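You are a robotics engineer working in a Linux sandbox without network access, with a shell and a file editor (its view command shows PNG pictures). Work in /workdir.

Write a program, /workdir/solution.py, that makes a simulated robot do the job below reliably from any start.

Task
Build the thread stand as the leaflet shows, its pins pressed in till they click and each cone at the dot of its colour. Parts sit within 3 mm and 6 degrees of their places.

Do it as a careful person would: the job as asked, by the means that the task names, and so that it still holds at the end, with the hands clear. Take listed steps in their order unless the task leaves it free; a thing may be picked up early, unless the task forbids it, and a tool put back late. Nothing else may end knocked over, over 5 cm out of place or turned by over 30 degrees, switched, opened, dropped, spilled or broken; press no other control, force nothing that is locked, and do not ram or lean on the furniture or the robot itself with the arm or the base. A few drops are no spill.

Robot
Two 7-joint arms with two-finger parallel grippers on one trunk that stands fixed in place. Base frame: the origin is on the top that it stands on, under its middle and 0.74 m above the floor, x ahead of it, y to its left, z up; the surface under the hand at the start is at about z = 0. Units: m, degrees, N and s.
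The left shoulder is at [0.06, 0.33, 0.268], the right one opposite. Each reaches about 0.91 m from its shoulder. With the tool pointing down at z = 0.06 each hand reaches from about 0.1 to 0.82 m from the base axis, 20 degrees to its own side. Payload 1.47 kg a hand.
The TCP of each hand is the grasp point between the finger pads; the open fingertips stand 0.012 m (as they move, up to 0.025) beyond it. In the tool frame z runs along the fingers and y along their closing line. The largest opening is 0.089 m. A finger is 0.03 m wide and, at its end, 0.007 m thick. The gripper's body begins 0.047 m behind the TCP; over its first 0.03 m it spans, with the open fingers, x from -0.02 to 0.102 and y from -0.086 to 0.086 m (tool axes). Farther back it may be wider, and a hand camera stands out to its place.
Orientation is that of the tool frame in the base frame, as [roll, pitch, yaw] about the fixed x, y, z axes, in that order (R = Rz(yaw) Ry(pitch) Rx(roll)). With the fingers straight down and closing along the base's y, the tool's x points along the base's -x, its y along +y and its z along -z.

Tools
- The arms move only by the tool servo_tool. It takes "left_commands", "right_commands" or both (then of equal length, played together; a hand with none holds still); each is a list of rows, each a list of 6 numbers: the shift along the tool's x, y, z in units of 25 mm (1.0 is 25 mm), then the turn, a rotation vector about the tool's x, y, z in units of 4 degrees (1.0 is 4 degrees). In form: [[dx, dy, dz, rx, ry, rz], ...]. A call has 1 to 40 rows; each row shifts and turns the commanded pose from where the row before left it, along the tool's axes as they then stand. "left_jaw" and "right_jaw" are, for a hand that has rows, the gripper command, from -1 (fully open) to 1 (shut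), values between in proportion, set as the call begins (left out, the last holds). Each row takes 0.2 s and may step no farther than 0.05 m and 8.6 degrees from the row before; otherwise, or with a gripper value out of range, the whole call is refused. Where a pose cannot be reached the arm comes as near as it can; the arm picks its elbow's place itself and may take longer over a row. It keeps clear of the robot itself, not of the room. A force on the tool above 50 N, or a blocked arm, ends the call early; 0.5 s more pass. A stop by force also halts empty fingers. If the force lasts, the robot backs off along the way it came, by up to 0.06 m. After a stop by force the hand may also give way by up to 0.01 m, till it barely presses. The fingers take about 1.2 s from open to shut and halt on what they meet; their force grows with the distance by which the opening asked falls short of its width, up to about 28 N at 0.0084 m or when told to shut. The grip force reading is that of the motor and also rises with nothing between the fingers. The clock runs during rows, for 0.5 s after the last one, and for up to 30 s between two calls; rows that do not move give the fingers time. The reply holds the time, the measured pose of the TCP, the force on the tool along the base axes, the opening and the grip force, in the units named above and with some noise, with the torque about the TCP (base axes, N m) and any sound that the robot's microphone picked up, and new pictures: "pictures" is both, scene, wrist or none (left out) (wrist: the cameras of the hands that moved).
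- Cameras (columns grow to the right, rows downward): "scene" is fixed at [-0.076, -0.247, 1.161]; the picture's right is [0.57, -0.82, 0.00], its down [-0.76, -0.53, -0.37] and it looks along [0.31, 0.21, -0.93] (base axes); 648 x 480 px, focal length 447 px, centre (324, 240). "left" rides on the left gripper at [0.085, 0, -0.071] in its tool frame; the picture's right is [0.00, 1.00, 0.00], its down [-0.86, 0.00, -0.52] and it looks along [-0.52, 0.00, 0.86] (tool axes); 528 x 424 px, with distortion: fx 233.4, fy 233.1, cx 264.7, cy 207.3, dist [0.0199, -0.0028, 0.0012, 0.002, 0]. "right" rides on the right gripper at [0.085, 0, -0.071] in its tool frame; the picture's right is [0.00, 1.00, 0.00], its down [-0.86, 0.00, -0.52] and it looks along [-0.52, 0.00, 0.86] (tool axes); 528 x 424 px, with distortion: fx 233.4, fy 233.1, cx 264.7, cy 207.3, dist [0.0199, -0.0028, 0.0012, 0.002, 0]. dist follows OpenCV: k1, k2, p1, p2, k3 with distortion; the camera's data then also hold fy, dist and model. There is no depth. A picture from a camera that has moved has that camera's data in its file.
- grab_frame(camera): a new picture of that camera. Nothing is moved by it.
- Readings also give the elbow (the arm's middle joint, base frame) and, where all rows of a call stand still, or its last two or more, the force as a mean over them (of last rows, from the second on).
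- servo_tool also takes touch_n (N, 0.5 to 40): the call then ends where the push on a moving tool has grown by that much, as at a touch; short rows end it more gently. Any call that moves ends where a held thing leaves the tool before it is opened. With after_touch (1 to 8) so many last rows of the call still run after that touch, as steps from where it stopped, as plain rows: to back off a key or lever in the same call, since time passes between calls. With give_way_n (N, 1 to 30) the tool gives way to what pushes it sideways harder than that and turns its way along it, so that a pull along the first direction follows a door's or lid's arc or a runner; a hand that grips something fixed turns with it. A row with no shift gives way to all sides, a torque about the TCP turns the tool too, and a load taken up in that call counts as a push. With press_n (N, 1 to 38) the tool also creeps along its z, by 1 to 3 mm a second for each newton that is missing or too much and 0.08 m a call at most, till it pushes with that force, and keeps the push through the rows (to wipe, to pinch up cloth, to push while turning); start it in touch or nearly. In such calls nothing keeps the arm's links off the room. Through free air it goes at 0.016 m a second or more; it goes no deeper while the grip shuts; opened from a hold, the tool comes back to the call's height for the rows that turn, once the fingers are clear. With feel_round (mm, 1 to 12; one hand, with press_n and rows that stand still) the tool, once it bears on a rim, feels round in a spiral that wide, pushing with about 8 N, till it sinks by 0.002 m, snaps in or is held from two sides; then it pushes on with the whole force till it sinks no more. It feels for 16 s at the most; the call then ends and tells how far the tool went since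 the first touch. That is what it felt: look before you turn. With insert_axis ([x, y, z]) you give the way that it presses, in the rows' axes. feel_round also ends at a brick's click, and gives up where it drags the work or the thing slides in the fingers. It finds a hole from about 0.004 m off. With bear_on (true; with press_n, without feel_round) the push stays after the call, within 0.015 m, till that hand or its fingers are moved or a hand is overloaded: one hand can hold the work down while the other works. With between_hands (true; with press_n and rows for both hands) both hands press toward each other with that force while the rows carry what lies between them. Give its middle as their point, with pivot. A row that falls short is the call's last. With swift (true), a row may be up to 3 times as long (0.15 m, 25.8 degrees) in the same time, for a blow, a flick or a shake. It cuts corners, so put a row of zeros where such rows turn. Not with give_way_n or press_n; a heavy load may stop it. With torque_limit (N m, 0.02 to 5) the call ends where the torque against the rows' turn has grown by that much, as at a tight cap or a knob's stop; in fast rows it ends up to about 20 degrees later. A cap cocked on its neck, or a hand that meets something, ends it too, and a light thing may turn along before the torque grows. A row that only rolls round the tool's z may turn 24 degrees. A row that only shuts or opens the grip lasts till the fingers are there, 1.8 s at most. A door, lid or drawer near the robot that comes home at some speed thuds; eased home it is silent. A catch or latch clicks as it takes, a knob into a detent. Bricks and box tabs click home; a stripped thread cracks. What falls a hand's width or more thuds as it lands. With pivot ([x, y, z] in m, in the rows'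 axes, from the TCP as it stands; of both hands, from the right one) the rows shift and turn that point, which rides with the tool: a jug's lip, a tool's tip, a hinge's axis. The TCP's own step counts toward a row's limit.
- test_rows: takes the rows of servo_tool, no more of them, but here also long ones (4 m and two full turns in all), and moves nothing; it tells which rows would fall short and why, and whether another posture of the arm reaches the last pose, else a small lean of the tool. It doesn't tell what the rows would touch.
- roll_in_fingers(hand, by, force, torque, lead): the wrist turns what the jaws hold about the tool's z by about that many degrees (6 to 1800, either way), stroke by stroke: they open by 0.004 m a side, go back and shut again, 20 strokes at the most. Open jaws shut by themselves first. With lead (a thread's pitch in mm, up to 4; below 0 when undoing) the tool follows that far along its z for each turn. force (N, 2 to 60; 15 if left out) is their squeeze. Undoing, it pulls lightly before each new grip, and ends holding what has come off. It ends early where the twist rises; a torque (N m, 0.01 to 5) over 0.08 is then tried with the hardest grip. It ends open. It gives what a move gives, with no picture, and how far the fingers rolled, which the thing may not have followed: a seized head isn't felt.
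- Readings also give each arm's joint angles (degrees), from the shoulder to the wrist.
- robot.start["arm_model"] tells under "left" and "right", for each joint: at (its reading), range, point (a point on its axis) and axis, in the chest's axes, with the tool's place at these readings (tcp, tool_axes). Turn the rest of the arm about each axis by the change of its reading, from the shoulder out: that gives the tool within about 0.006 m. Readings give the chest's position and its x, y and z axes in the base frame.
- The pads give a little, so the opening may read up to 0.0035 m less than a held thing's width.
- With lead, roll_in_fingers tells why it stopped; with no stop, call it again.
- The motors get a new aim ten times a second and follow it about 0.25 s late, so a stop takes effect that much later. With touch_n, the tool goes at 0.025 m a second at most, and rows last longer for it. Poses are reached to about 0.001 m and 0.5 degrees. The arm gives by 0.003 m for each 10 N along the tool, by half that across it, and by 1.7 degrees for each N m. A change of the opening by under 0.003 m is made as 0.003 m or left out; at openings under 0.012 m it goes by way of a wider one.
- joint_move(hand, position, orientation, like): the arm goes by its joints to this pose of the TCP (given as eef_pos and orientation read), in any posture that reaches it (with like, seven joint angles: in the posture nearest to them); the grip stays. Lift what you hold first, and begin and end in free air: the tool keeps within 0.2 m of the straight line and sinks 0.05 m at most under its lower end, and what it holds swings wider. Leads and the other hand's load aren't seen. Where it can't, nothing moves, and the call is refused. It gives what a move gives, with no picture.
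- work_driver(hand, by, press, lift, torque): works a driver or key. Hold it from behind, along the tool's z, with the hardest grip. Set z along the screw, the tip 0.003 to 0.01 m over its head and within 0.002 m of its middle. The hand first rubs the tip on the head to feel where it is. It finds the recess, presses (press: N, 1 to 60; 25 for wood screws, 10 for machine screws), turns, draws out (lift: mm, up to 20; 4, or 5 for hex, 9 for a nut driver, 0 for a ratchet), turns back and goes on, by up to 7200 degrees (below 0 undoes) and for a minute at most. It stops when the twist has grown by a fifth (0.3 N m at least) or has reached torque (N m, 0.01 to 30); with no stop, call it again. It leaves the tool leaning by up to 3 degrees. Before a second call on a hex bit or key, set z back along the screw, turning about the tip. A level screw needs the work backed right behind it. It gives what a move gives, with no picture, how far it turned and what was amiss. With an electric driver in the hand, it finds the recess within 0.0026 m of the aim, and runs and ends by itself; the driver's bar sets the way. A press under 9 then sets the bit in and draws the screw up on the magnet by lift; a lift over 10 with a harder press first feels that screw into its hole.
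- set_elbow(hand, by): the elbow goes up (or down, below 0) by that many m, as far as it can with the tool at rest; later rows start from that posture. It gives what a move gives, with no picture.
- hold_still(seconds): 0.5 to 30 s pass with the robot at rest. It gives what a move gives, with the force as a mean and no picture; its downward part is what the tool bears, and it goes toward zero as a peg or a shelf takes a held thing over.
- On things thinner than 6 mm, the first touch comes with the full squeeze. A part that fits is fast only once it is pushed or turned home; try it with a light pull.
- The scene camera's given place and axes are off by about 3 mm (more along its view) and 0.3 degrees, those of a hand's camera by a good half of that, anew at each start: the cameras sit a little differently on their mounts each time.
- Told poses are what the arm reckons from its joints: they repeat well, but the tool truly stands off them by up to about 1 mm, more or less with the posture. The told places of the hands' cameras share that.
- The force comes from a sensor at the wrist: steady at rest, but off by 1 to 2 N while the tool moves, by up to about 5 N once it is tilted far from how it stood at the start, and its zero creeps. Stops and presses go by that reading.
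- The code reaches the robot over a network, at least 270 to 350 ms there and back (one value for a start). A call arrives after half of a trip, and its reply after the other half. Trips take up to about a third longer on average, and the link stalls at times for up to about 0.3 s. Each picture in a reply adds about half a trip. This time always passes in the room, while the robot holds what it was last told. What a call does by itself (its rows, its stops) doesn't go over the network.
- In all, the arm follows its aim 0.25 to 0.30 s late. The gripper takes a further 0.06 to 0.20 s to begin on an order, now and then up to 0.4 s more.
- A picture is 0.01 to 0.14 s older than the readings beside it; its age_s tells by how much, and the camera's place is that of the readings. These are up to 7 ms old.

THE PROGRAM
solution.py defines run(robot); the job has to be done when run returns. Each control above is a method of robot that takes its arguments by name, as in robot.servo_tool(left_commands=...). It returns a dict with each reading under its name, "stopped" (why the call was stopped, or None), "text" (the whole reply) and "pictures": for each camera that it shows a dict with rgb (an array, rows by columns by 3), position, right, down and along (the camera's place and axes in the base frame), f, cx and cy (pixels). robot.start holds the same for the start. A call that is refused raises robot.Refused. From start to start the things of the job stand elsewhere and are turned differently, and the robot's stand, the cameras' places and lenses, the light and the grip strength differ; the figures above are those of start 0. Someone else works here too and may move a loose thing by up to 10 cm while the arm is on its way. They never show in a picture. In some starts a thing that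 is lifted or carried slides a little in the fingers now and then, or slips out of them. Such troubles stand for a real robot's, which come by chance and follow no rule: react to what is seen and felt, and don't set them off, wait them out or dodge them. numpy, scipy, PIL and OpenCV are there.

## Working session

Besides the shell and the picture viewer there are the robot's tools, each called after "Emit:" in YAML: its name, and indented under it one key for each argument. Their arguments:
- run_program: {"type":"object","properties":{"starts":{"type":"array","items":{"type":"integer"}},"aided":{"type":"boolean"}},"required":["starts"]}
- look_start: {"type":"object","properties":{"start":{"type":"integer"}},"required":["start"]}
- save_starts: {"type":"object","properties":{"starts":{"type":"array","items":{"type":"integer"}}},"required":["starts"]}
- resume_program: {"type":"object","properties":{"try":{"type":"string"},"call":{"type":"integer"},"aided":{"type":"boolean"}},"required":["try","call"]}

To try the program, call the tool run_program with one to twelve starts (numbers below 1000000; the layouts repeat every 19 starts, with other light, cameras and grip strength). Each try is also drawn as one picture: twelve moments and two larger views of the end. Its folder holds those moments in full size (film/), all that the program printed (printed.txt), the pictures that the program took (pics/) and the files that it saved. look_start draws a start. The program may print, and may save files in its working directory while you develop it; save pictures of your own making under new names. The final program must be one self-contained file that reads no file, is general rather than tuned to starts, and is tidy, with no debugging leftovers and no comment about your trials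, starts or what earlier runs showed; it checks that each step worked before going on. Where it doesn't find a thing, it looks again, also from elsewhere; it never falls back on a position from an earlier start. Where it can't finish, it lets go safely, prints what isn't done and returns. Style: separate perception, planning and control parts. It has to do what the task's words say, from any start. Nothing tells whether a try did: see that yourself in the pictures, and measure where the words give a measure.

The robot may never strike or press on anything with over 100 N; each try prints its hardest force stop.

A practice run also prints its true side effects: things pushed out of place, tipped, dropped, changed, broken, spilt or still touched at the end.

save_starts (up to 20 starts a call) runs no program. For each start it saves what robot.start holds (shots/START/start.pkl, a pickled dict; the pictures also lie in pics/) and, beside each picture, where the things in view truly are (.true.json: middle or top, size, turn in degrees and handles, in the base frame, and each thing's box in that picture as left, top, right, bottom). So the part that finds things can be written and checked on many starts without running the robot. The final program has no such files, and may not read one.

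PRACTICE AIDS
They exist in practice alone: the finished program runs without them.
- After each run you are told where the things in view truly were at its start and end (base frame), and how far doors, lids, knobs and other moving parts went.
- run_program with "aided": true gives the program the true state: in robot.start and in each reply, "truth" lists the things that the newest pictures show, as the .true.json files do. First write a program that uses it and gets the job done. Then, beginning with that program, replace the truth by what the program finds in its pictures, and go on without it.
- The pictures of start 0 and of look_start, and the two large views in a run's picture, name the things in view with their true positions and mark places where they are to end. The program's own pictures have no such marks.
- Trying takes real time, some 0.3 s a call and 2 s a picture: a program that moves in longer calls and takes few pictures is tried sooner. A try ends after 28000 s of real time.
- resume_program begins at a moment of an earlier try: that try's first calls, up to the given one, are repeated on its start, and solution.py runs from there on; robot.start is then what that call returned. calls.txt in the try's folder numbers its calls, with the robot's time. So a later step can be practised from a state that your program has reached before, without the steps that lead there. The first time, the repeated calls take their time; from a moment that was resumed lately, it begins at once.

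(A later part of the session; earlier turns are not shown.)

```bash
cd /workdir/dev; cat p3c_find.py p3d_scene.py p6_survey.py
```

```text
# =====================================================================================
# Perception: finding things on the table
# =====================================================================================


class TopView:
    """The edges of several pictures, laid onto level planes over a patch of the table."""

    def __init__(self, views, low, high, cell):
        self.views, self.cell = views, cell
        self.grid = np.stack(np.meshgrid(np.arange(low[0], high[0], cell), np.arange(low[1], high[1], cell),
                                         indexing="ij"), -1).astype(np.float32)
        self._planes = {}

    def _edges_of(self, view, z):
        shape = self.grid.shape[:2]
        points = np.dstack([self.grid[::4, ::4], np.full(self.grid[::4, ::4].shape[:2], z)])
        sparse = np.dstack([view.project(points), unit(view.pose.p - points)[..., 2]]).astype(np.float32)
        rows, columns = np.indices(shape, np.float32) / 4
        u, v, steepness = cv2.split(cv2.remap(sparse, columns, rows, cv2.INTER_LINEAR, borderMode=cv2.BORDER_REPLICATE))
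        seen = (cv2.remap(view.clear, u, v, cv2.INTER_NEAREST) > 0) & (steepness > 0.5)
        blur = 0.4 * self.cell * view.focal[0] / max(view.pose.p[2] - z, 0.05)
        image = cv2.remap(cv2.GaussianBlur(np.log(view.rgb + 20), (0, 0), blur), u, v, cv2.INTER_LINEAR)
        image = cv2.GaussianBlur(image, (0, 0), 0.7)
        gx, gy = cv2.Sobel(image, cv2.CV_32F, 0, 1, scale=1 / 8), cv2.Sobel(image, cv2.CV_32F, 1, 0, scale=1 / 8)
        xx, yy, xy = (cv2.transform(product, np.full((1, 3), 1 / 3)) for product in (gx * gx, gy * gy, gx * gy))
        energy = xx + yy + np.float32(0.015 ** 2)
        planes = [(xx - yy) / energy, 2 * xy / energy]
        for tone in (BRIGHT, WARM):
            sx, sy = cv2.transform(gx, tone[None]), cv2.transform(gy, tone[None])
            length = np.sqrt(sx * sx + sy * sy + np.float32(0.025 ** 2))
            planes += [sx / length, sy / length]
        return np.stack(planes + [np.ones_like(energy)]) * seen

    def planes(self, z):
        """Doubled edge direction, slope of brightness and slope of warmth at a height, as means over the views."""
        level = round(z / 0.0045)
        if level not in self._planes:
            total = sum(self._edges_of(view, 0.0045 * level) for view in self.views)
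            self._planes[level] = total[:-1] / np.maximum(total[-1], 1)
        return self._planes[level]

    def scores(self, outline, most=56):
        """How well the outline, seen from above, fits with its origin over each cell."""
        points, along, outward, visible = outline.seen_from(vec(0, 0, 10))
        chosen = np.flatnonzero(visible & (np.abs(along[:, 2]) < 0.5))
        chosen = chosen[np.linspace(0, len(chosen) - 1, min(most, len(chosen))).round().astype(int)]
        total = np.zeros(self.grid.shape[:2], np.float32)
        for k in chosen:
            normal = unit(vec(along[k, 1], -along[k, 0]))
            nx, ny = normal if normal @ outward[k, :2] > 0 else -normal
            bright, warm = outline.tone[k] @ BRIGHT, outline.tone[k] @ WARM
            weights = (0, 0, -bright * nx, -bright * ny, -warm * nx, -warm * ny) if outline.tone[k].any() else (
                nx * nx - ny * ny, 2 * nx * ny)
            shift = np.round(points[k, :2] / self.cell).astype(int)
            source, target = (tuple(slice(max(s * d, 0), max(size + min(s * d, 0), 0))
                                    for d, size in zip(shift, total.shape)) for s in (1, -1))
            for plane, weight in zip(self.planes(points[k, 2]), weights):
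                if abs(weight) > 0.01 and total[target].size:
                    cv2.scaleAdd(plane[source], weight, total[target], total[target])
        return total / len(chosen)

    def peaks(self, kind, poses, count):
        """The best places of a kind of thing that stands in one of the poses, shifted over the patch."""
        best, which = np.full(self.grid.shape[:2], -1, np.float32), np.zeros(self.grid.shape[:2], int)
        for index, pose in enumerate(poses):
            score = self.scores(kind.outline.moved(pose))
            which[score > best] = index
            best = np.maximum(best, score)
        tops = np.argwhere((best == ndimage.maximum_filter(best, 7)) & (best > 0.2))
        tops = tops[np.argsort(-best[tuple(tops.T)])[:count]]
        return [poses[which[i, j]].shifted(vec(*self.grid[i, j], 0)) for i, j in tops]


def headings_for(kind, rest):
    """The turns about the vertical under which a thing at rest has to be looked for."""
    if kind.is_round and rest != "lying":
        return [0.0]
    length = max(kind.height / 2, kind.radius)
    span = {BASE: 2 * np.pi, HOLDER: 2 * np.pi, CONE: 2 * np.pi}.get(kind, 2 * np.pi if rest == "on edge" else np.pi)
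    turns = np.arange(0, span, 2.5 * kind.cell / length)
    return turns[turns < 0.9] - 0.45 if kind in (PIN_BOARD, CONE_BOARD) else turns


def play_of(kind, rest, shift, rise):
    """Prior spread of a resting thing's pose, in shift and turn."""
    if kind.is_round and rest != "lying":
        return vec(shift, shift, rise, 0, 0, 0)
    turn = shift / max(kind.height / 2, kind.radius)
    tilt = 0 if kind in (BASE, PIN_BOARD, CONE_BOARD) else min(turn, 0.04)
    return vec(shift, shift, rise, tilt, tilt, turn)


def refit(views, thing, shift, rise=0.0005, screens=(), outline=None):
    """The thing, fitted to the views from where it is thought to be."""
    depth = min(norm(view.pose.p - thing.middle) for view in views)
    reaches = np.geomspace(np.clip(1.5 * shift * views[0].focal[0] / depth, 2, 10), 1.5, 3)
    fit = fit_outline(views, outline or thing.kind.outline, thing.pose, play_of(thing.kind, thing.rest, shift, rise),
                      Pose(thing.middle), reaches, screens)
    return replace(thing, pose=fit.pose, support=fit.support, seen=fit.seen)


def refit_widely(views, thing, frame, play, starts, screens=()):
    """Fits a thing that may have slid or tipped, from several `starts` (changes about `frame`).

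    The first start is the likeliest; another has to fit clearly better."""
    fits = [fit_outline(views, thing.kind.outline, nudged(thing.pose, start, frame), play, frame, (4, 3, 2, 1.5), screens)
            for start in starts]
    best = max(fits, key=lambda fit: fit.seen * (fit.support - 0.3 + 0.08 * (fit is fits[0])))
    return replace(thing, pose=best.pose, support=best.support, seen=best.seen)


def refit_held(views, thing, frame):
    """Fits a held part, which can only slide and turn between the pads; `frame` has the tool's axes there."""
    lengthwise = frame.R.T @ thing.pose.axis
    starts = [vec(*(slide * lengthwise), 0, turn, 0) for slide in (0, -0.005, 0.005) for turn in (0, -0.1, 0.1, -0.23, 0.23)]
    return refit_widely(views, thing, frame, vec(0.0012, 0.0008, 0.002, 0.01, 0.04, 0.01), starts)


def candidates(views, kind, rest, low, high, count):
    """Rough places where a thing of this kind may rest in a patch of the table."""
    margin = max(kind.height / 2, kind.radius)
    top = TopView(views, low - margin, high + margin, kind.cell)
    level = 0.0045 if kind.height else 0.0
    poses = [Pose((0, 0, level), rot_z(turn)) @ kind.rests[rest] for turn in headings_for(kind, rest)]
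    found = [Thing(kind, pose.raised(-level), rest) for pose in top.peaks(kind, poses, 2 * count)]
    return [thing for thing in found if (low < thing.middle[:2]).all() and (thing.middle[:2] < high).all()][:count]


def hue_gap(a, b):
    return np.abs((a - b + 180) % 360 - 180)


def colours_of(views, surface, pose):
    """The colours of a surface's points, wherever a view shows them."""
    colours = [np.zeros((0, 3))]
    for view in views:
        points, _, _, visible = surface.seen_from(pose.inv() @ view.pose.p)
        points = (pose @ points)[visible]
        points = points[view.shows(points)]
        if len(points):
            colours.append(view.colours(view.project(points)) / view.tint)
    return np.concatenate(colours).astype(np.float32)


def hue_of(colours, least_saturation):
    """The hue (degrees) that most of the colours share, or None."""
    if len(colours) < 5:
        return None
    hues, saturations, _ = cv2.cvtColor(np.maximum(colours, 0)[None], cv2.COLOR_RGB2HSV)[0].T
    alike = (hue_gap(hues[:, None], hues) < 15) & (saturations > least_saturation)
    best = np.argmax(alike.sum(1))
    return float(hues[best]) if alike[best].mean() > 0.55 else None


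# =====================================================================================
# Perception: what stands where
# =====================================================================================

SURE, DOUBTFUL = 0.55, 0.35  # support above which a thing is taken as found, and below which as gone


def levelled(pose, z=0.0):
    return Pose((*pose.p[:2], z), rot_z(pose.yaw))


def overlap(thing, solids):
    """How deep the core of a thing lies in any of the solids."""
    core = thing.pose @ thing.kind.hull[:, :3]
    return max((-(solid.distance(core) - 0.5 * thing.kind.hull[:, 3]).min() for solid in solids), default=-1.0)


class Scene:
    """The base, the two boards, the loose parts and the parts built so far (these in the base's frame)."""

    def __init__(self):
        self.fixtures = {}
        self.furniture = []
        self.loose = []
        self.built = []
        self.dot_hues = []

    @property
    def base(self):
        return self.fixtures[BASE].pose

    def in_place(self, thing):
        return thing.placed(self.base) if thing in self.built else thing

    def at_station(self, x):
        return [thing for thing in self.built if abs(thing.pose.p[0] - x) < 0.02]

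    def solids(self, *left_out):
        """The solids of all loose and built parts."""
        return [solid for thing in self.loose + self.built if thing not in left_out
                for solid in self.in_place(thing).solids]

    def supports(self):
        return [TABLE] + [solid for thing in self.fixtures.values() for solid in thing.solids]

    def level_at(self, point):
        """Height of the table, board or base plate under a point."""
        plates = [thing.solids[0] for thing in self.fixtures.values()]
        return max([2 * plate.half[2] for plate in plates if plate.distance(vec(*point[:2], 0.004)[None]) < 0.004],
                   default=0.0)

    def settle(self, thing):
        """Lifts a loose part that seems sunk into what it rests on."""
        if thing.rest in thing.kind.rests:
            height = (thing.kind.rests[thing.rest] @ vec(0, 0, thing.kind.height / 2))[2]
            thing.pose = thing.pose.raised(max(self.level_at(thing.middle) + height - thing.middle[2], 0))

    def open_spots(self, kind, near, count=3):
        """Level places, nearest to a point first, with room for a part and for a hand around it."""
        grid = np.array([(x, y, 0.03) for x in np.arange(0.18, 0.5, 0.03) for y in np.arange(-0.6, 0.6, 0.03)])
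        size = max(kind.height / 2, kind.radius)
        boards = [self.fixtures[board].solids[0] for board in (PIN_BOARD, CONE_BOARD)]
        solids = self.solids() + self.furniture + COLUMNS + HEAD_POST + self.supports()[1:]
        room = np.min([solid.distance(grid) for solid in solids if solid.pose.p[2] + solid.half[2] > 0.012], 0) - size
        edge = np.min([np.abs(replace(board, half=board.half + EZ).distance(grid)) for board in boards], 0) - size
        costs = np.linalg.norm((grid - near)[:, :2], axis=1) + 10 * np.maximum(0.07 - room, 0) + 50 * np.maximum(-edge, 0)
        spots = []
        for spot in grid[np.argsort(costs)]:
            if len(spots) < count and all(norm((spot - other)[:2]) > 0.08 for other in spots):
                spots.append(vec(*spot[:2], self.level_at(spot)))
        return spots

    def missing(self, kind):
        """How many parts of a kind are neither built in nor known to lie somewhere."""
        return NEEDED[kind] - sum(t.kind is kind for t in self.built) - len(self.at_hand(kind))

    def at_hand(self, kind, hue=None):
        return [t for t in self.loose if t.kind is kind and t.support >= DOUBTFUL and hue in (None, t.hue)]

    # ---- base and boards

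    def spot_fixture(self, views, kind, low, high):
        """Searches a patch of the table for the base or a board."""
        found = [refit([view], thing, 2 * kind.cell, 0.004, self.solids())
                 for view in views for thing in candidates([view], kind, "standing", low, high, 6)]
        found = [thing for thing in found if thing.seen >= 0.6 * len(kind.outline)]
        best = max(found, key=lambda thing: thing.support, default=None)
        if best is None or best.support < (0.8 if kind is BASE else 0.62):
            return False
        self.move_fixture(kind, best.pose)
        return True

    def furnish(self):
        """Places the walls, the leaflet and the tub, which stand around the pin board."""
        self.furniture = [solid.moved(Pose(self.fixtures[PIN_BOARD].pose.p)) for solid in AROUND_PIN_BOARD]

    def move_fixture(self, kind, pose):
        """Notes a new place of the base or a board; what stands in a board's slots goes along."""
        pose, before = levelled(pose), self.fixtures.get(kind)
        for part, (board, slots) in SLOTS.items():
            if board is kind and before is None:
                self.loose += [Thing(part, pose @ slot, "in its slot", 1.0) for slot in slots]
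            elif board is kind:
                for thing in self.loose:
                    if thing.kind is part and thing.rest == "in its slot":
                        thing.pose = pose @ before.pose.inv() @ thing.pose
        self.fixtures[kind] = Thing(kind, pose)

    def sight_base(self, views, screens=()):
        """The base as these views show it from its known place."""
        return refit(views, self.fixtures[BASE], 0.002, 0.001, self.solids() + list(screens),
                     BASE.outline + BOSS_HOLES)

    def anchor(self, view, base, screens=()):
        """Shifts a view's camera so that it sees the base at a given pose; tells whether the base was clear in it."""
        seen = self.sight_base([view], screens)
        view.pose = base @ seen.pose.inv() @ view.pose
        return seen.seen >= 40 and seen.support >= SURE

    def read_dots(self, views):
        """Notes the hues of the dots, and returns the camera's tint, which the pale plate gives away."""
        tint = np.median(colours_of(views, PLATE_FACE, self.base), 0) / PLATE_COLOUR
        hues = [hue_of(colours_of(views, dot, self.base) / tint, 0.1) for dot in DOTS]
        if None not in hues:
            self.dot_hues = hues
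        return tint

    # ---- built parts

    def sight_top(self, views, mast, base, screens):
        """How far the top of the built mast, which has some play, stands aside of the base's middle."""
        thing = mast.placed(base)
        fit = fit_outline(views, MAST.outline, thing.pose, vec(0.0003, 0.0003, 0.0005, 0.02, 0.02, 0),
                          thing.pose, (4, 2, 1.5), self.solids(mast) + screens)
        if fit.support >= SURE and fit.seen >= 10:
            mast.pose = base.inv() @ fit.pose
        return base.R @ (mast.pose @ vec(0, 0, MAST.height) * vec(1, 1, 0))

    def sight_built(self, views, thing):
        """A part that has just been let go, as the views show it: in its seat, or stuck above it."""
        placed = thing.placed(self.base)
        base = self.sight_base(views, placed.solids)
        base = base.pose if base.support >= DOUBTFUL else self.base
        placed, starts = thing.placed(base), [vec(0, 0, rise, 0, 0, 0) for rise in (0, 0.006, 0.012)]
        seen = refit_widely(views, placed, Pose(placed.middle), vec(0.002, 0.002, 0.003, 0.03, 0.03, 0.02), starts,
                            self.solids(*self.at_station(thing.pose.p[0])))
        return seen.placed(base.inv())

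    # ---- loose parts

    def _dot_hue_of(self, views, cone):
        hue = hue_of(colours_of(views, THREAD, cone.pose), 0.3)
        if hue is not None:
            nearest = min(self.dot_hues, key=lambda dot: hue_gap(dot, hue))
            if hue_gap(nearest, hue) < 30:
                return nearest
        return None

    def spot(self, views, kind, centre, radius):
        """Searches the table around a point for parts of a kind and keeps the best of all known."""
        low, high = centre[:2] - radius, centre[:2] + radius
        screens = self.solids(*[thing for thing in self.loose if thing.kind is kind or thing.support < SURE])
        found = []
        for rest in kind.rests:
            for thing in candidates(views, kind, rest, low, high, 4 + NEEDED[kind]):
                thing.pose = thing.pose.raised(self.level_at(thing.middle))
                thing = refit(views, thing, 2 * kind.cell, 0.001, screens)
                self.settle(thing)
                if kind is CONE:
                    thing.hue = self._dot_hue_of(views, thing)
                if thing.support >= SURE and thing.seen >= 0.25 * len(kind.outline) and (
                        kind is not CONE or thing.hue is not None):
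                    found.append(thing)
        self._keep_best(kind, found)

    def _keep_best(self, kind, found):
        built = [thing for thing in self.built if thing.kind is kind]
        others = [thing for thing in self.loose if thing.kind is not kind]
        taken = self.furniture + HEAD_POST + COLUMNS + self.solids(*self.loose)
        kept = []
        for thing in sorted(found + [t for t in self.loose if t.kind is kind], key=lambda t: -t.support):
            rivals = kept + [t for t in others if t.support > thing.support]
            if (len(kept) + len(built) < NEEDED[kind]
                    and overlap(thing, taken + [solid for t in rivals for solid in t.solids]) < 0
                    and (thing.hue is None or thing.hue not in [t.hue for t in kept + built])):
                kept.append(thing)
        self.loose = others + kept

    def check(self, view, but):
        """The loose parts, but for one, that the view should show and does not."""
        gone = []
        for thing in self.loose:
            if (thing is not but and thing.kind not in SLOTS and thing.support >= DOUBTFUL
                    and norm(thing.middle - view.pose.p) < 0.35 and view.shows(thing.middle[None], border=25)):
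                seen = refit([view], thing, 0.003, 0.001, self.solids(thing))
                if seen.seen >= 0.3 * len(thing.kind.outline) and seen.support < 0.25:
                    gone.append(thing)
        return gone


# =====================================================================================
# The job: looking around
# =====================================================================================

SEARCH_PATCHES = {PIN_BOARD: ((0.22, 0.05), (0.48, 0.58)), CONE_BOARD: ((0.22, -0.62), (0.48, -0.1)),
                  BASE: ((0.12, -0.32), (0.48, 0.28))}
SCANS = {PIN_BOARD: ((PAD, HOLDER), ((-0.03, 0), (0.05, 0.15), (0.05, -0.05))),
         CONE_BOARD: ((CONE, GUIDE), ((-0.11, -0.1), (-0.11, 0.12), (0.04, 0)))}


class Survey:
    """Finds out where things are, at the start and whenever one is not where it was."""

    def __init__(self, crew):
        self.crew, self.scene = crew, crew.scene
        self.lost = []

    def take_stock(self):
        crew, scene = self.crew, self.scene
        wall = (crew.arms[0].spheres() @ vec(0, 1, 0, 1)).max() + 0.012
        crew.unseen = [block((0.2, -1, 0), (1, 1, 0.22)), block((0.52, -1, 0), (1, 1, 0.29)),
                       block((-2, wall, -1), (2, 2, 2))]
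        views = [crew.view(arm) for arm in crew.arms if arm.hand in arm.readings["pictures"]]
        for kind, (low, high) in SEARCH_PATCHES.items():
            self.find_fixture(kind, vec(*low), vec(*high), views)
            scene.furnish()
            crew.unseen = crew.unseen[:1]
        crew.unseen = [block((0.1, -1, 0), (1, 1, 0.12))]
        for arm in crew.arms:
            self.calibrate(arm)
        for board, (kinds, offsets) in SCANS.items():
            middle = scene.fixtures[board].pose.p
            views = crew.views_of(middle, offsets)
            self.adjust_board(board, views)
            scene.furnish()
            for kind in kinds if views else ():
                scene.spot(views, kind, middle - vec(0.07, 0, 0), 0.33)
        for board, (kinds, _) in SCANS.items():
            for kind in kinds:
                self.hunt(kind, scene.fixtures[board].pose.p, lambda: scene.missing(kind) <= 0)
        crew.unseen = []

    def find_fixture(self, kind, low, high, views):
        """Looks for the base or a board in the views so far, then from more places over its patch."""
        if self.scene.spot_fixture(views, kind, low, high):
            return
        middle = (low + high) / 2
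        for offset in ((0, 0), (0, -0.12), (0, 0.12), (-0.08, 0), (0.06, -0.06), (0.06, 0.06)):
            for view in self.crew.views_of(middle, [offset], 0.45):
                views.append(view)
                if self.scene.spot_fixture([view], kind, low, high):
                    return
        raise Stuck(f"the {kind.name} is nowhere to be seen")

    def adjust_board(self, kind, views):
        if views:
            board = refit(views, self.scene.fixtures[kind], 0.006, 0.001, self.scene.solids())
            if board.support >= SURE:
                self.scene.move_fixture(kind, board.pose)

    def calibrate(self, arm):
        """Learns how the hand's camera sits on its mount by looking at the base from all sides."""
        scene = self.scene
        for _ in range(3):
            yaw, middle = np.degrees(scene.base.yaw), scene.base @ vec(0, -0.03, PLATE_TOP)
            views = [self.crew.look_at(arm, middle, distance, [yaw + side + k for k in (-20, 0, 20)], (lean, 15))
                     for side, lean, distance in ((0, 28, 0.25), (90, 0, 0.27), (180, 28, 0.25), (270, 0, 0.27))]
            views = [view for view in views if view]
            mount, fit = fit_mount(views, DOT_EDGES + BOSS_HOLES, scene.base)
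            if len(views) > 1 and fit.support >= 0.72:
                arm.mount = mount
                scene.move_fixture(BASE, fit.pose)
                tint = scene.read_dots(views)
                if scene.dot_hues:
                    arm.tint = tint
                    return
            self.find_base()
        raise Stuck(f"the {arm.hand} camera does not make out the base's dots")

    def note_gone(self, thing):
        thing.support = 0.0
        self.lost.append((thing.kind, thing.middle))

    def look_for_lost(self):
        while self.lost:
            kind, point = self.lost.pop()
            if kind is BASE:
                self.find_base()
            else:
                self.hunt(kind, point, lambda: self.scene.missing(kind) <= 0, 0.3)

    def find_base(self):
        middle = self.scene.base.p[:2]
        self.find_fixture(BASE, middle - 0.16, middle + 0.16, [])

    def hunt(self, kind, point, found, reach=1.0):
        """Searches the table for parts of a kind, outwards from a point, until found() holds."""
        board = self.scene.fixtures[PIN_BOARD].pose.p
        grid = [board + vec(x, y, 0) for x in (-0.24, -0.06, 0.12) for y in np.arange(0.16, -1.0, -0.18)]
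        spots = [spot for spot in grid if norm((spot - point)[:2]) < reach]
        for spot in [point] + sorted(spots, key=lambda spot: norm((spot - point)[:2])):
            if found():
                return
            views = self.crew.views_of(spot, ((0.03, -0.04), (-0.03, 0.04)), 0.3)
            if views:
                self.scene.spot(views, kind, spot, 0.2)
```

```bash
cd /workdir/dev; cat p5_control.py p5b_crew.py
```

```text
# =====================================================================================
# Control: one arm with its hand and camera
# =====================================================================================


class Slipped(Stuck):
    """The held part has left the fingers."""

    def __init__(self, arm):
        super().__init__(f"the {arm.held.kind.name} has slipped out of the {arm.hand} hand")
        self.arm = arm


def rows_between(a, b, step):
    """Rows for servo_tool that carry the tool straight from one pose to another."""
    count = max(1, int(np.ceil(max(norm(b.p - a.p) / step, a.turn_to(b) / 7))))
    poses = [a.toward(b, i / count) for i in range(count + 1)]
    moves = [before.inv() @ after for before, after in zip(poses, poses[1:])]
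    return [[*(move.p / 0.025).tolist(), *(np.degrees(rotvec_of(move.R)) / 4).tolist()] for move in moves]


class Arm:
    """Moves one arm. `readings` is the robot's latest reply, shared by both arms."""

    def __init__(self, robot, hand, readings):
        self.robot, self.hand, self.readings = robot, hand, readings
        self.aim = self.pose
        self.mount, self.tint = Pose(), 1.0
        self.held = self.grip = None
        self.heard_click = False

    @property
    def pose(self):
        turn = Rotation.from_euler("xyz", self.readings[f"{self.hand}_orientation"], degrees=True)
        return Pose(self.readings[f"{self.hand}_eef_pos"], turn.as_matrix())

    @property
    def q(self):
        return joints_from(self.hand, self.readings[f"{self.hand}_joint angles"])

    @property
    def opening(self):
        return self.readings[f"{self.hand}_opening"]

    def grips(self, width):
        """Whether the fingers press on something of about that width."""
        return self.opening > 0.45 * width and self.readings[f"{self.hand}_grip_force"] > 0.8

    @property
    def load(self):
        """The held part, in the base frame."""
        return self.held and replace(self.held, pose=self.pose @ self.grip.pose.inv())

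    @property
    def grip_frame(self):
        """The tool's axes at the place where the part is held."""
        return Pose(self.load.pose @ vec(*self.grip.hold.point), self.pose.R)

    def correct_grip(self, seen):
        """Takes note of how the held part has been seen to sit in the fingers."""
        if seen.support >= 0.45:
            self.grip = replace(self.grip, pose=seen.pose.inv() @ self.pose)

    def hull(self, loaded=True):
        spheres = hand_spheres(self.opening)
        if self.held and loaded:
            return np.vstack([spheres, moved_spheres(self.grip.pose.inv(), self.held.kind.hull)])
        return spheres

    def spheres(self, loaded=True):
        return arm_spheres(self.hand, self.q, self.hull(loaded))

    def _take(self, reply):
        self.readings.update(reply)
        self.heard_click |= any(line.startswith("heard") and ("snap" in line or "click" in line)
                                for line in reply["text"].splitlines())
        if reply["stopped"] or norm(self.pose.p - self.aim.p) > 0.004:
            self.aim = self.pose
        if self.held and not self.grips(self.grip.hold.width):
            raise Slipped(self)
        return reply

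    def servo(self, target, step=0.03, opening=None, wait=0, **options):
        """Runs the tool straight to a pose and returns the reply."""
        rows = rows_between(self.aim, target, max(step, norm(target.p - self.aim.p) / 36)) + [[0.0] * 6] * wait
        options[f"{self.hand}_commands"] = rows
        if opening is not None:
            options[f"{self.hand}_jaw"] = float(np.clip(1 - 2 * opening / FULL_OPENING, -1, 1))
        reply = self.robot.servo_tool(**options)
        self.aim = target
        return self._take(reply)

    def move(self, target, step=0.03, **options):
        """A straight move through free air, which has to arrive."""
        stopped = self.servo(target, step, **options)["stopped"]
        if stopped or norm(self.pose.p - target.p) > 0.006:
            raise Stuck(f"the {self.hand} hand did not get where it should ({stopped or 'out of reach'})")

    def feel_to(self, target, force, step=0.005, **options):
        """Moves until the hand meets something; returns how much of the way is left."""
        way = unit(target.p - self.aim.p)
        self.servo(target, step, touch_n=force, **options)
        return float((target.p - self.pose.p) @ way)

    def feel_round(self, reach, force):
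        """Feels for a hole below the held part and pushes the part into it; tells whether it was found."""
        down = (self.pose.R.T @ -EZ).tolist()
        stopped = self.servo(self.aim, wait=2, press_n=force, feel_round=reach, insert_axis=down)["stopped"]
        self.aim = self.pose
        return self.heard_click or "sank" in (stopped or "")

    def close(self, kind, width):
        """Shuts the fingers on a part, but only lightly on felt; tells whether they hold it."""
        for _ in range(2):
            if not self.servo(self.aim, opening=width - 0.006 if kind is PAD else 0.0, wait=2)["stopped"]:
                break
        return self.grips(width) and 0.75 * width - 0.002 < self.opening < width + 0.008

    def release(self):
        opening = self.grip.opening
        self.held = self.grip = None
        self.servo(self.aim, opening=opening, wait=1)

    def swing_to(self, q):
        """Goes by the joints to a posture, in smaller steps where the robot refuses a large one.

        False if the arm ends in another posture."""
        target = tool_pose(self.hand, q)
        try:
            reply = self.robot.joint_move(
                hand=self.hand, position=target.p.tolist(), like=joints_as_read(self.hand, q).tolist(),
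                orientation=Rotation.from_matrix(target.R).as_euler("xyz", degrees=True).tolist())
        except self.robot.Refused:
            if np.abs(self.q - q).max() > 0.15:
                return self.swing_to((self.q + q) / 2) and self.swing_to(q)
            self.move(target)
        else:
            self.aim = target
            if self._take(reply)["stopped"]:
                raise Stuck(f"the {self.hand} arm was stopped ({reply['stopped']})")
        return np.abs(self.q - q).max() < 0.35


# =====================================================================================
# Control: both arms in the scene
# =====================================================================================

ALL_HEADINGS = range(0, 360, 30)
NO_SPHERES = np.zeros((0, 4))
ELBOW_ROOM = 0.04  # between the two arms


class Crew:
    """Takes the arms to where they are needed, clear of the scene and of each other."""

    def __init__(self, robot, scene):
        readings = dict(robot.start)
        self.arms = [Arm(robot, hand, readings) for hand in HANDS]
        self.scene = scene
        self.unseen = []
        self.tried = []
        self.random = np.random.default_rng(0)

    def other(self, arm):
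        return self.arms[arm is self.arms[0]]

    def nearest_first(self, point):
        return sorted(self.arms, key=lambda arm: norm(point[:2] - SHOULDER[arm.hand][:2]))

    def space(self, arm, spheres, near=()):
        """The room for an arm beside some spheres. Its hand may pass close by the things `near`."""
        scene, shoulder = self.scene, drum(0.085, 0, 0.34, SHOULDER[self.other(arm).hand][:2])
        solids = scene.solids(*near) + scene.furniture + self.unseen + UNKNOWN_ROOM + HEAD_POST + COLUMNS + [shoulder]
        close = scene.supports() + [solid for thing in near for solid in scene.in_place(thing).solids]
        return Space(arm.hand, solids, close, spheres)

    def plan(self, arm, strokes, near=(), beside=NO_SPHERES, least=0.002):
        """The best of the strokes, or None. Those like one that has just been tried count as worse."""
        def wariness(pose):
            return 1.5 * sum(hand == arm.hand and norm(pose.p - before.p) < 0.03 and pose.turn_to(before) < 35
                             for hand, before in self.tried)

        strokes = [replace(stroke, cost=stroke.cost + wariness(stroke.work)) for stroke in strokes]
        return best_stroke(self.space(arm, beside, near), strokes, arm.q, least)

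    def travel(self, arm, posture):
        for attempt in range(5):
            if postures_alike(arm.hand, arm.q, posture):
                return
            space = self.space(arm, self.other(arm).spheres())
            path = PathFinder(space, arm.hull(), arm.q, posture, self.random).find(attempt < 2)
            if path and all(arm.swing_to(q) for a, b in zip(path, path[1:])
                            for q in split_for_joint_move(arm.hand, a, b)):
                return
            if not path and attempt:
                break
        raise Stuck(f"the {arm.hand} arm finds no way")

    def begin(self, arm, stroke, near=()):
        """Takes the arm to the beginning of a stroke, and makes sure that it can run it from there."""
        self.tried.append((arm.hand, stroke.work))
        self.make_room(arm, stroke)
        self.travel(arm, stroke.postures[0])
        space = self.space(arm, self.other(arm).spheres(), near)
        if np.isinf(run_along(space, stroke.poses, stroke.tool, arm.q[None], caution=0.0)[0][0]):
            raise Stuck(f"the {arm.hand} arm has come to a posture that does not serve")

    def make_room(self, arm, stroke):
        """Takes the other arm, if it is free, out of this one's way to a stroke, or else at least off the stroke."""
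        other = self.other(arm)
        for count in () if other.held else (6, 1):
            postures = [*np.linspace(stroke.postures[0], arm.q, count, endpoint=False), stroke.postures[1]]
            zone = np.vstack([arm_spheres(arm.hand, q, arm.hull())[::2] for q in postures])
            if gap_between(other.spheres(), zone) > ELBOW_ROOM:
                return
            if self.park(other, stroke.work.p, zone + vec(0, 0, 0, ELBOW_ROOM)):
                return

    def park(self, arm, busy, zone=NO_SPHERES):
        beside = np.vstack([zone, self.other(arm).spheres()])
        stroke = self.plan(arm, parking_strokes(arm.hand, arm.hull(), busy), beside=beside, least=0.02)
        return stroke is not None and self.manages(arm, stroke)

    def withdraw(self, arm):
        """Parks an arm away from the base, once it is known where things stand."""
        if BASE in self.scene.fixtures:
            self.park(arm, self.scene.base.p)

    def manages(self, arm, stroke):
        """Takes a free arm to the beginning of a stroke if there is a way."""
        try:
            self.travel(arm, stroke.postures[0])
        except Stuck:
            self.tried.append((arm.hand, stroke.work))
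            return False
        return True

    def rise(self):
        """Lifts any hand that is down among the things straight up."""
        for arm in self.arms:
            lowest = (moved_spheres(arm.pose, arm.hull()) @ vec(0, 0, 1, -1)).min()
            if lowest < CEILING - 0.02:
                arm.feel_to(arm.aim.raised(CEILING - lowest), 30)

    # ---- looking

    def view(self, arm):
        """The hand camera's latest picture."""
        spheres = np.vstack([each.spheres(loaded=False) for each in self.arms])
        return View(arm.readings["pictures"][arm.hand], spheres, arm.mount, arm.tint)

    def look(self, arm, target=None, **options):
        """Comes to rest, at `target` if given, and takes a picture."""
        arm.move(target or arm.aim, wait=1, pictures="wrist", **options)
        return self.view(arm)

    def look_at(self, arm, point, distance, headings=ALL_HEADINGS, leans=(28, 10)):
        """A view of a point from above by a free hand, or None if it cannot get to one."""
        strokes = [stroke for k, lean in enumerate(leans) for stroke in
                   viewing_strokes(point, distance, headings, lean, hand_spheres(FULL_OPENING), 1.5 * k)]
        other = self.other(arm)
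        stroke = self.plan(arm, strokes, beside=other.spheres() if other.held else NO_SPHERES, least=0.012)
        if stroke is None:
            return None
        self.make_room(arm, stroke)
        return self.look(arm, opening=FULL_OPENING) if self.manages(arm, stroke) else None

    def views_of(self, point, offsets, distance=0.34):
        """Views of places around a point, by the nearer free hand or else by the other."""
        for arm in self.nearest_first(point):
            views = [] if arm.held else [self.look_at(arm, vec(point[0] + dx, point[1] + dy, 0), distance)
                                         for dx, dy in offsets]
            if any(views):
                return [view for view in views if view]
        return []

    def post_watcher(self, arm, point, stroke, screens):
        """Sets the other hand to watch a point at which this one runs a stroke; None if it cannot."""
        watcher, hull = self.other(arm), arm.spheres(loaded=False)
        busy = np.vstack([arm.spheres()] + [arm_spheres(arm.hand, q, stroke.tool) for q in stroke.postures]
                         + [moved_spheres(pose, stroke.tool) for pose in stroke.poses])
        targets = point + np.outer([0, 0.015, 0.03], EZ)

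        def is_hidden(eye):
            return hidden_by(screens, eye, targets).any() or behind_spheres(hull, eye, targets).any()

        strokes = watching_strokes(point, arm.pose @ CAMERA_AT, is_hidden, watcher.hull())
        for _ in range(2):
            post = self.plan(watcher, strokes, beside=busy + vec(0, 0, 0, 0.012), least=0.015)
            if post and self.manages(watcher, post):
                return watcher
        return None
```

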